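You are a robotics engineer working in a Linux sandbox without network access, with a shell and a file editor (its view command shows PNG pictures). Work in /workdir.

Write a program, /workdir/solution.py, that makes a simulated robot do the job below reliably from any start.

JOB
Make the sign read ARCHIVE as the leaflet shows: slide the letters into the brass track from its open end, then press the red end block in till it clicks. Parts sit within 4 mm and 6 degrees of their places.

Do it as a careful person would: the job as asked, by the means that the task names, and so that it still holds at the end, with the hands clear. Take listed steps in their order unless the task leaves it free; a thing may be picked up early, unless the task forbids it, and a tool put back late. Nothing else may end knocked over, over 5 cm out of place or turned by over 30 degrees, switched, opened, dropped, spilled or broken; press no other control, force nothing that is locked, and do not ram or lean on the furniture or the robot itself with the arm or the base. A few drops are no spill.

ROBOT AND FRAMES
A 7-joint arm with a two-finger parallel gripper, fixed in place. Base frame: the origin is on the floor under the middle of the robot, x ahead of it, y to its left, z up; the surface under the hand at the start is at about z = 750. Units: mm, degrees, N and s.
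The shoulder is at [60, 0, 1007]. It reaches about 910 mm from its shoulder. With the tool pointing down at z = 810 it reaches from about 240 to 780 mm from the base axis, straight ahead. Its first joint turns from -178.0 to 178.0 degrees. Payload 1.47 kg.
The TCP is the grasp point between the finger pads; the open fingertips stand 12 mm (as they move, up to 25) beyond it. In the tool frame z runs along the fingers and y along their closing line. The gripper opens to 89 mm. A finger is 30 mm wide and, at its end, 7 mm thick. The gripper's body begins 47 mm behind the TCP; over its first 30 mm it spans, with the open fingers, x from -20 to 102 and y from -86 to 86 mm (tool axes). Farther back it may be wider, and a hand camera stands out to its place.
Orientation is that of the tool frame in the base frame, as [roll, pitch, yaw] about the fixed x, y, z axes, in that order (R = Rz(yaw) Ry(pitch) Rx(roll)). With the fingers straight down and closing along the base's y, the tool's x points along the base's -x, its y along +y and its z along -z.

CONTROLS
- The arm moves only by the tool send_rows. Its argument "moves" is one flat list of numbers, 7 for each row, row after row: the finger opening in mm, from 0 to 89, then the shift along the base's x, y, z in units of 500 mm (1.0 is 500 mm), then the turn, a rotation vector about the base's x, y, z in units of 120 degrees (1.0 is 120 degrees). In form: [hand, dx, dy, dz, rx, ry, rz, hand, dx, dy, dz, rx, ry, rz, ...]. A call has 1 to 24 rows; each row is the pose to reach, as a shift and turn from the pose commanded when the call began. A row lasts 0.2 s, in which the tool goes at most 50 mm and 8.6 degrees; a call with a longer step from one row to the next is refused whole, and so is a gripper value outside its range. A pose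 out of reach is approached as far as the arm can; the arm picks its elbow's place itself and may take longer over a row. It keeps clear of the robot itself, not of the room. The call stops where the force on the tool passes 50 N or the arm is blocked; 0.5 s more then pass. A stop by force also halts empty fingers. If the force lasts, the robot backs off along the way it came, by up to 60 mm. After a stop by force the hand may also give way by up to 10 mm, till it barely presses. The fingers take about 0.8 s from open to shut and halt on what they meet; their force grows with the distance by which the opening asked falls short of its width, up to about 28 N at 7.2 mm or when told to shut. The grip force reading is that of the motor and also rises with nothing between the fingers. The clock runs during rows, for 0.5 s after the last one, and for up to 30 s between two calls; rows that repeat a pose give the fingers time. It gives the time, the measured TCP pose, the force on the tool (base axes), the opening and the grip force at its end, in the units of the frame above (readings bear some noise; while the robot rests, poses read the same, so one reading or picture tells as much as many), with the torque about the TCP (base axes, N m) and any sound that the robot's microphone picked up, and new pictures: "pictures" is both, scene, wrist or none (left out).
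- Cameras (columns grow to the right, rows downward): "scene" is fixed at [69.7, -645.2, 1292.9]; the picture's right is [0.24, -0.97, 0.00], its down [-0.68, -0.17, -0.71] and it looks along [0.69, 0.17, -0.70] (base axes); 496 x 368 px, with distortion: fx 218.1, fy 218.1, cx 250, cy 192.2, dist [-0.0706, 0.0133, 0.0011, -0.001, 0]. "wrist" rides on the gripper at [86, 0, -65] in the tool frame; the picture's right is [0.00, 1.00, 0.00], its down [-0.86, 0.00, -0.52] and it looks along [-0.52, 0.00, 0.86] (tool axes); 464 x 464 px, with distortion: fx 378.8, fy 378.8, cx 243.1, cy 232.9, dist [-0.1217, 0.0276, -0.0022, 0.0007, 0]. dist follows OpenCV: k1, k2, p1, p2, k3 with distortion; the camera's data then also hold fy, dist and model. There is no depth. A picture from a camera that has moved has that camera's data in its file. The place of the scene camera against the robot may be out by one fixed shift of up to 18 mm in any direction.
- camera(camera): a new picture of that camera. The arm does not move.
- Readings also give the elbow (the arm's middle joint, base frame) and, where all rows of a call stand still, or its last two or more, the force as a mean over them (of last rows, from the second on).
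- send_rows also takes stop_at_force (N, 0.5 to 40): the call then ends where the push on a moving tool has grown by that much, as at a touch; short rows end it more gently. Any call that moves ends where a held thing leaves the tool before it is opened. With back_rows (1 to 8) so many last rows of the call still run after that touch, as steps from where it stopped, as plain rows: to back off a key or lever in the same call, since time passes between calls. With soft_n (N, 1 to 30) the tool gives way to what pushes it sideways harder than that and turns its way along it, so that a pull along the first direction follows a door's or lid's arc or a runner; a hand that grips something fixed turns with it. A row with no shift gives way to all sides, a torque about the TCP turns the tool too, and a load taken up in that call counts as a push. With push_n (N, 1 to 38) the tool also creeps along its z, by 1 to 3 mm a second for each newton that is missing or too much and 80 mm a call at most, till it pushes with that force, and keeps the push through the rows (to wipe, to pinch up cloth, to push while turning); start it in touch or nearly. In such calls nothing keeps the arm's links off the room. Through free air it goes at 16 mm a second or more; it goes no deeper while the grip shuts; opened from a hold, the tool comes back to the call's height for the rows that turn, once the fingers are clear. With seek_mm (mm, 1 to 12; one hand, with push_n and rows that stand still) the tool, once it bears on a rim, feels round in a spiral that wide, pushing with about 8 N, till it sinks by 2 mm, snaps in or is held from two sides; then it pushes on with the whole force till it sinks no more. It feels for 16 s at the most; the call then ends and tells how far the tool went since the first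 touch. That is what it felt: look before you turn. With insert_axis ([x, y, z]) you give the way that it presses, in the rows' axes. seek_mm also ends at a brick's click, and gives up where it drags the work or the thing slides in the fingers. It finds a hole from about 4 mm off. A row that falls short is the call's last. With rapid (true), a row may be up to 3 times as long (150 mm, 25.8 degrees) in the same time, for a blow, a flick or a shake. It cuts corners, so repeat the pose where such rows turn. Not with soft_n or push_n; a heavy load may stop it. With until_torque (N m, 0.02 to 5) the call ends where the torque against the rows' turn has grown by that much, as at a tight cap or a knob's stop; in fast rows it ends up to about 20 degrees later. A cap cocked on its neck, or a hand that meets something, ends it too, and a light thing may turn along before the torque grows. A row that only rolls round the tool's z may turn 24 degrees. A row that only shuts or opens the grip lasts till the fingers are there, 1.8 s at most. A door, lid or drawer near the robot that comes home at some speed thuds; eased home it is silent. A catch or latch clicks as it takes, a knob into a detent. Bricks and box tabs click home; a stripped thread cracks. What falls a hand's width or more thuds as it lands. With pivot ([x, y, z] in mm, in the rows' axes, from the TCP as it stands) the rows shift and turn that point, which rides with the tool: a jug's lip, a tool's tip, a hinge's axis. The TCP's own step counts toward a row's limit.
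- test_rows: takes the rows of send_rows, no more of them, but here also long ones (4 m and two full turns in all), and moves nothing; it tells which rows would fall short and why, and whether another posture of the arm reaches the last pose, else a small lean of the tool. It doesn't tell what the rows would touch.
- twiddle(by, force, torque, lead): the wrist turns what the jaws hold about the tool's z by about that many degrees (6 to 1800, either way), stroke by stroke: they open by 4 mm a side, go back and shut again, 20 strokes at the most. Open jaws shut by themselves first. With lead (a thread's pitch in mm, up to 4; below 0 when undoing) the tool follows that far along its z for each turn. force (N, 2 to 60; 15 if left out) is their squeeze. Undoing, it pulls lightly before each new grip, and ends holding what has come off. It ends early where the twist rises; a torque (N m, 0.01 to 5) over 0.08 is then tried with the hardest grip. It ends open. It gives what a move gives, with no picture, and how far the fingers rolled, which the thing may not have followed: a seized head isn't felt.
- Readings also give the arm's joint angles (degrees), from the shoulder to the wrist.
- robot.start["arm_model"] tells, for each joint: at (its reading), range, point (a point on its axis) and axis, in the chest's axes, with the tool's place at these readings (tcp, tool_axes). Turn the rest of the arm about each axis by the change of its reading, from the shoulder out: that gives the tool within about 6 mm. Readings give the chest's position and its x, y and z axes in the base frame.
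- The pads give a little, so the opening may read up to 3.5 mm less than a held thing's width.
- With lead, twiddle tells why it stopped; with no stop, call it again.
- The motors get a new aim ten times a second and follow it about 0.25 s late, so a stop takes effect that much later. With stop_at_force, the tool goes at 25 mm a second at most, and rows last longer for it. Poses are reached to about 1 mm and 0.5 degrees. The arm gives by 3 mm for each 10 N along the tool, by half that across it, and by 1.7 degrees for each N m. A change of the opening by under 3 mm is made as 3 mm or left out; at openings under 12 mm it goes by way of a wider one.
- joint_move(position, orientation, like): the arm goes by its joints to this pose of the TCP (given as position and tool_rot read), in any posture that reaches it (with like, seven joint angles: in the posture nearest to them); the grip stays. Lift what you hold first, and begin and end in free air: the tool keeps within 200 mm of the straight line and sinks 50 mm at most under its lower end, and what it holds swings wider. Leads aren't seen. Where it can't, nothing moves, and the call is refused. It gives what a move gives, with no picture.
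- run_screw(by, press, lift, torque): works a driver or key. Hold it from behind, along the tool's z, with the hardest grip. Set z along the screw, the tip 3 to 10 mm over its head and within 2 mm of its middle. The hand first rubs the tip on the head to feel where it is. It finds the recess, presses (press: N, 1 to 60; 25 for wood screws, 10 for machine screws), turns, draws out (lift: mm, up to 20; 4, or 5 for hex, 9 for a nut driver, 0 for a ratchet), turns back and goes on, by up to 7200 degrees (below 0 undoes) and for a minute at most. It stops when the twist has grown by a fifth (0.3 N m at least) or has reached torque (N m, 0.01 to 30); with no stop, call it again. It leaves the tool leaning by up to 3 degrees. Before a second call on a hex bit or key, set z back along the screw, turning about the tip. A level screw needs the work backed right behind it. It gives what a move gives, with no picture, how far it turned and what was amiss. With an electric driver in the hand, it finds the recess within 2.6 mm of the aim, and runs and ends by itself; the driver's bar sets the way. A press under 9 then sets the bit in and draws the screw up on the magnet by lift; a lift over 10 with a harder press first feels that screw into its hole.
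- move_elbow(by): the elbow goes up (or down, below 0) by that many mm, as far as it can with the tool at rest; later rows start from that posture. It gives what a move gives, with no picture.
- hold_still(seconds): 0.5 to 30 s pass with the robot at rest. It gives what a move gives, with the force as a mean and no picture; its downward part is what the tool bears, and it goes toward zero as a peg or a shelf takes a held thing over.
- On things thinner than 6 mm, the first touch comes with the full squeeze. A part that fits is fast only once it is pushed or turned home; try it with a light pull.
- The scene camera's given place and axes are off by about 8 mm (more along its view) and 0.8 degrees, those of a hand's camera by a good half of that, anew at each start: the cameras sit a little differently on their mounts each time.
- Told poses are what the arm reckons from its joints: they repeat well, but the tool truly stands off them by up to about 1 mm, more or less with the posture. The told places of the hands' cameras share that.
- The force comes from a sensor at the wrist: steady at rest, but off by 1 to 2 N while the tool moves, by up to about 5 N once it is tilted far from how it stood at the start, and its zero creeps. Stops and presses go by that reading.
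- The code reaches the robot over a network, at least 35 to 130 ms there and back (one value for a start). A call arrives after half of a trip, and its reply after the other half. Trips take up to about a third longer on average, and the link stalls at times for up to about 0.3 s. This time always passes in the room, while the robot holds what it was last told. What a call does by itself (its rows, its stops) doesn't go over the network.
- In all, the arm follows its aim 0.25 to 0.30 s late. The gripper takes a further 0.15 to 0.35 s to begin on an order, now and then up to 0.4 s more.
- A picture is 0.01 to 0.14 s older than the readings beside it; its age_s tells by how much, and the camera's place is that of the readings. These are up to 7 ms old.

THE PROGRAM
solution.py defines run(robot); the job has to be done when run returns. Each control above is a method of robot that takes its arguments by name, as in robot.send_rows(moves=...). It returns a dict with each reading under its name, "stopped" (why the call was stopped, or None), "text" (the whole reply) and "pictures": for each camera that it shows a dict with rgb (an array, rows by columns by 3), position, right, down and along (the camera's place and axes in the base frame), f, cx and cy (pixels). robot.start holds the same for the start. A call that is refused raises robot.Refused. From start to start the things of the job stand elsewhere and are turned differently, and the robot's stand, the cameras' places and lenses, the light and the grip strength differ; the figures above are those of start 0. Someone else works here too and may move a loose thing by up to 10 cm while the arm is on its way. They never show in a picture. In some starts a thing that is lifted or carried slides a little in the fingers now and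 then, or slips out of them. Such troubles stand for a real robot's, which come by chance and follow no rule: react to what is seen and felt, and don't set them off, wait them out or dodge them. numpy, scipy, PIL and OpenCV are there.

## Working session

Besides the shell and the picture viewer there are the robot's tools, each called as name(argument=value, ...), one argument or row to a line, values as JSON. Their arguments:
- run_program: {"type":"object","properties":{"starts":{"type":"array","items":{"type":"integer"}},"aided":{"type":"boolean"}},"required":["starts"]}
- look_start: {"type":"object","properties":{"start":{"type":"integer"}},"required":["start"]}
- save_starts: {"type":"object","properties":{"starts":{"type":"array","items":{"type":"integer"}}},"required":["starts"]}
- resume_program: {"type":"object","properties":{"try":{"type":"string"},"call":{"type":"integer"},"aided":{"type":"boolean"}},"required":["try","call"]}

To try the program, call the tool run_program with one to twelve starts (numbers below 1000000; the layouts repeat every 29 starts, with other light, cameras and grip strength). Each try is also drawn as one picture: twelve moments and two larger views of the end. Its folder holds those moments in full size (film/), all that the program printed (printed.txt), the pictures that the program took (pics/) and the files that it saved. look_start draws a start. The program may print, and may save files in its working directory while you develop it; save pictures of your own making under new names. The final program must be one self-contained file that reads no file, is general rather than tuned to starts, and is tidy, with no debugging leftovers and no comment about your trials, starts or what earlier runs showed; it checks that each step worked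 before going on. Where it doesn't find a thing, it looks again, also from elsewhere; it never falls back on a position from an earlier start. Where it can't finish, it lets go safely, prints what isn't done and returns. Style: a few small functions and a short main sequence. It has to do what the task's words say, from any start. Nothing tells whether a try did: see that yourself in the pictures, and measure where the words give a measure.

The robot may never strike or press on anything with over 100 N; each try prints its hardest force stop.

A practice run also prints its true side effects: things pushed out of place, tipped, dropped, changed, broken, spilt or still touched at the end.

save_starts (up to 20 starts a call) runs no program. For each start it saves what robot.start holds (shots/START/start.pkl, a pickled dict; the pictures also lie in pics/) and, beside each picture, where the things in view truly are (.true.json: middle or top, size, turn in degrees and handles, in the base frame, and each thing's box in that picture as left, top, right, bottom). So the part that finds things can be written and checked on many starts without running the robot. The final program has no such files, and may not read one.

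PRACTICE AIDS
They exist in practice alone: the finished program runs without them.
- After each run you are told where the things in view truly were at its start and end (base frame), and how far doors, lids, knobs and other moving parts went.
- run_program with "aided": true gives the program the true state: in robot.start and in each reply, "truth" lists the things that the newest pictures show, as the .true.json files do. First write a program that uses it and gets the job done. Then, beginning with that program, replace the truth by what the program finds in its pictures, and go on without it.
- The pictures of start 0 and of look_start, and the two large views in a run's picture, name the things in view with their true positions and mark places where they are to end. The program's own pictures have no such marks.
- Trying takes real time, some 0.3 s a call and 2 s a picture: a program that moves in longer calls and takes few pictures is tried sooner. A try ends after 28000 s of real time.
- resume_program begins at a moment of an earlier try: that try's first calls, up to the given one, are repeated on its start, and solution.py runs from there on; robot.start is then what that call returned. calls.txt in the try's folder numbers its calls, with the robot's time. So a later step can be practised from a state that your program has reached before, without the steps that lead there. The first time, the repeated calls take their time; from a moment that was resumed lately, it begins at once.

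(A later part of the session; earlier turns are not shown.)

View /tmp/fronts.png

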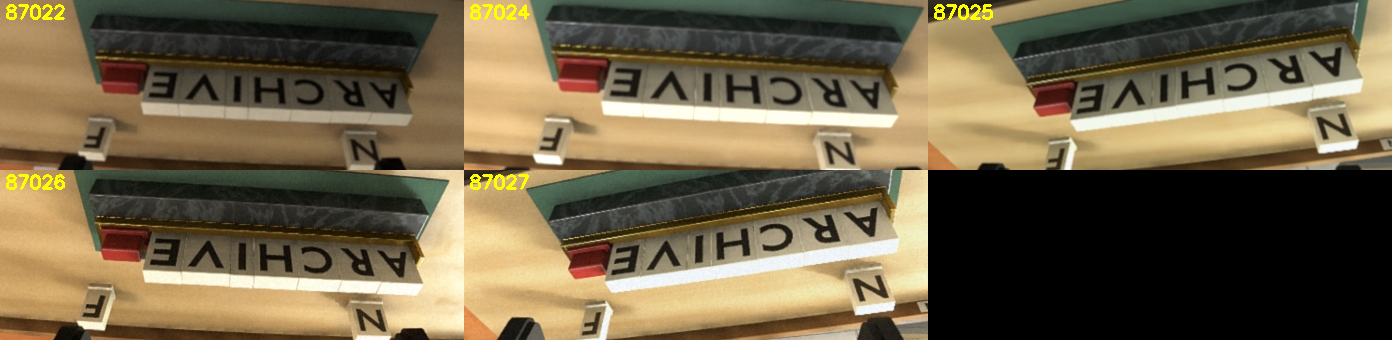

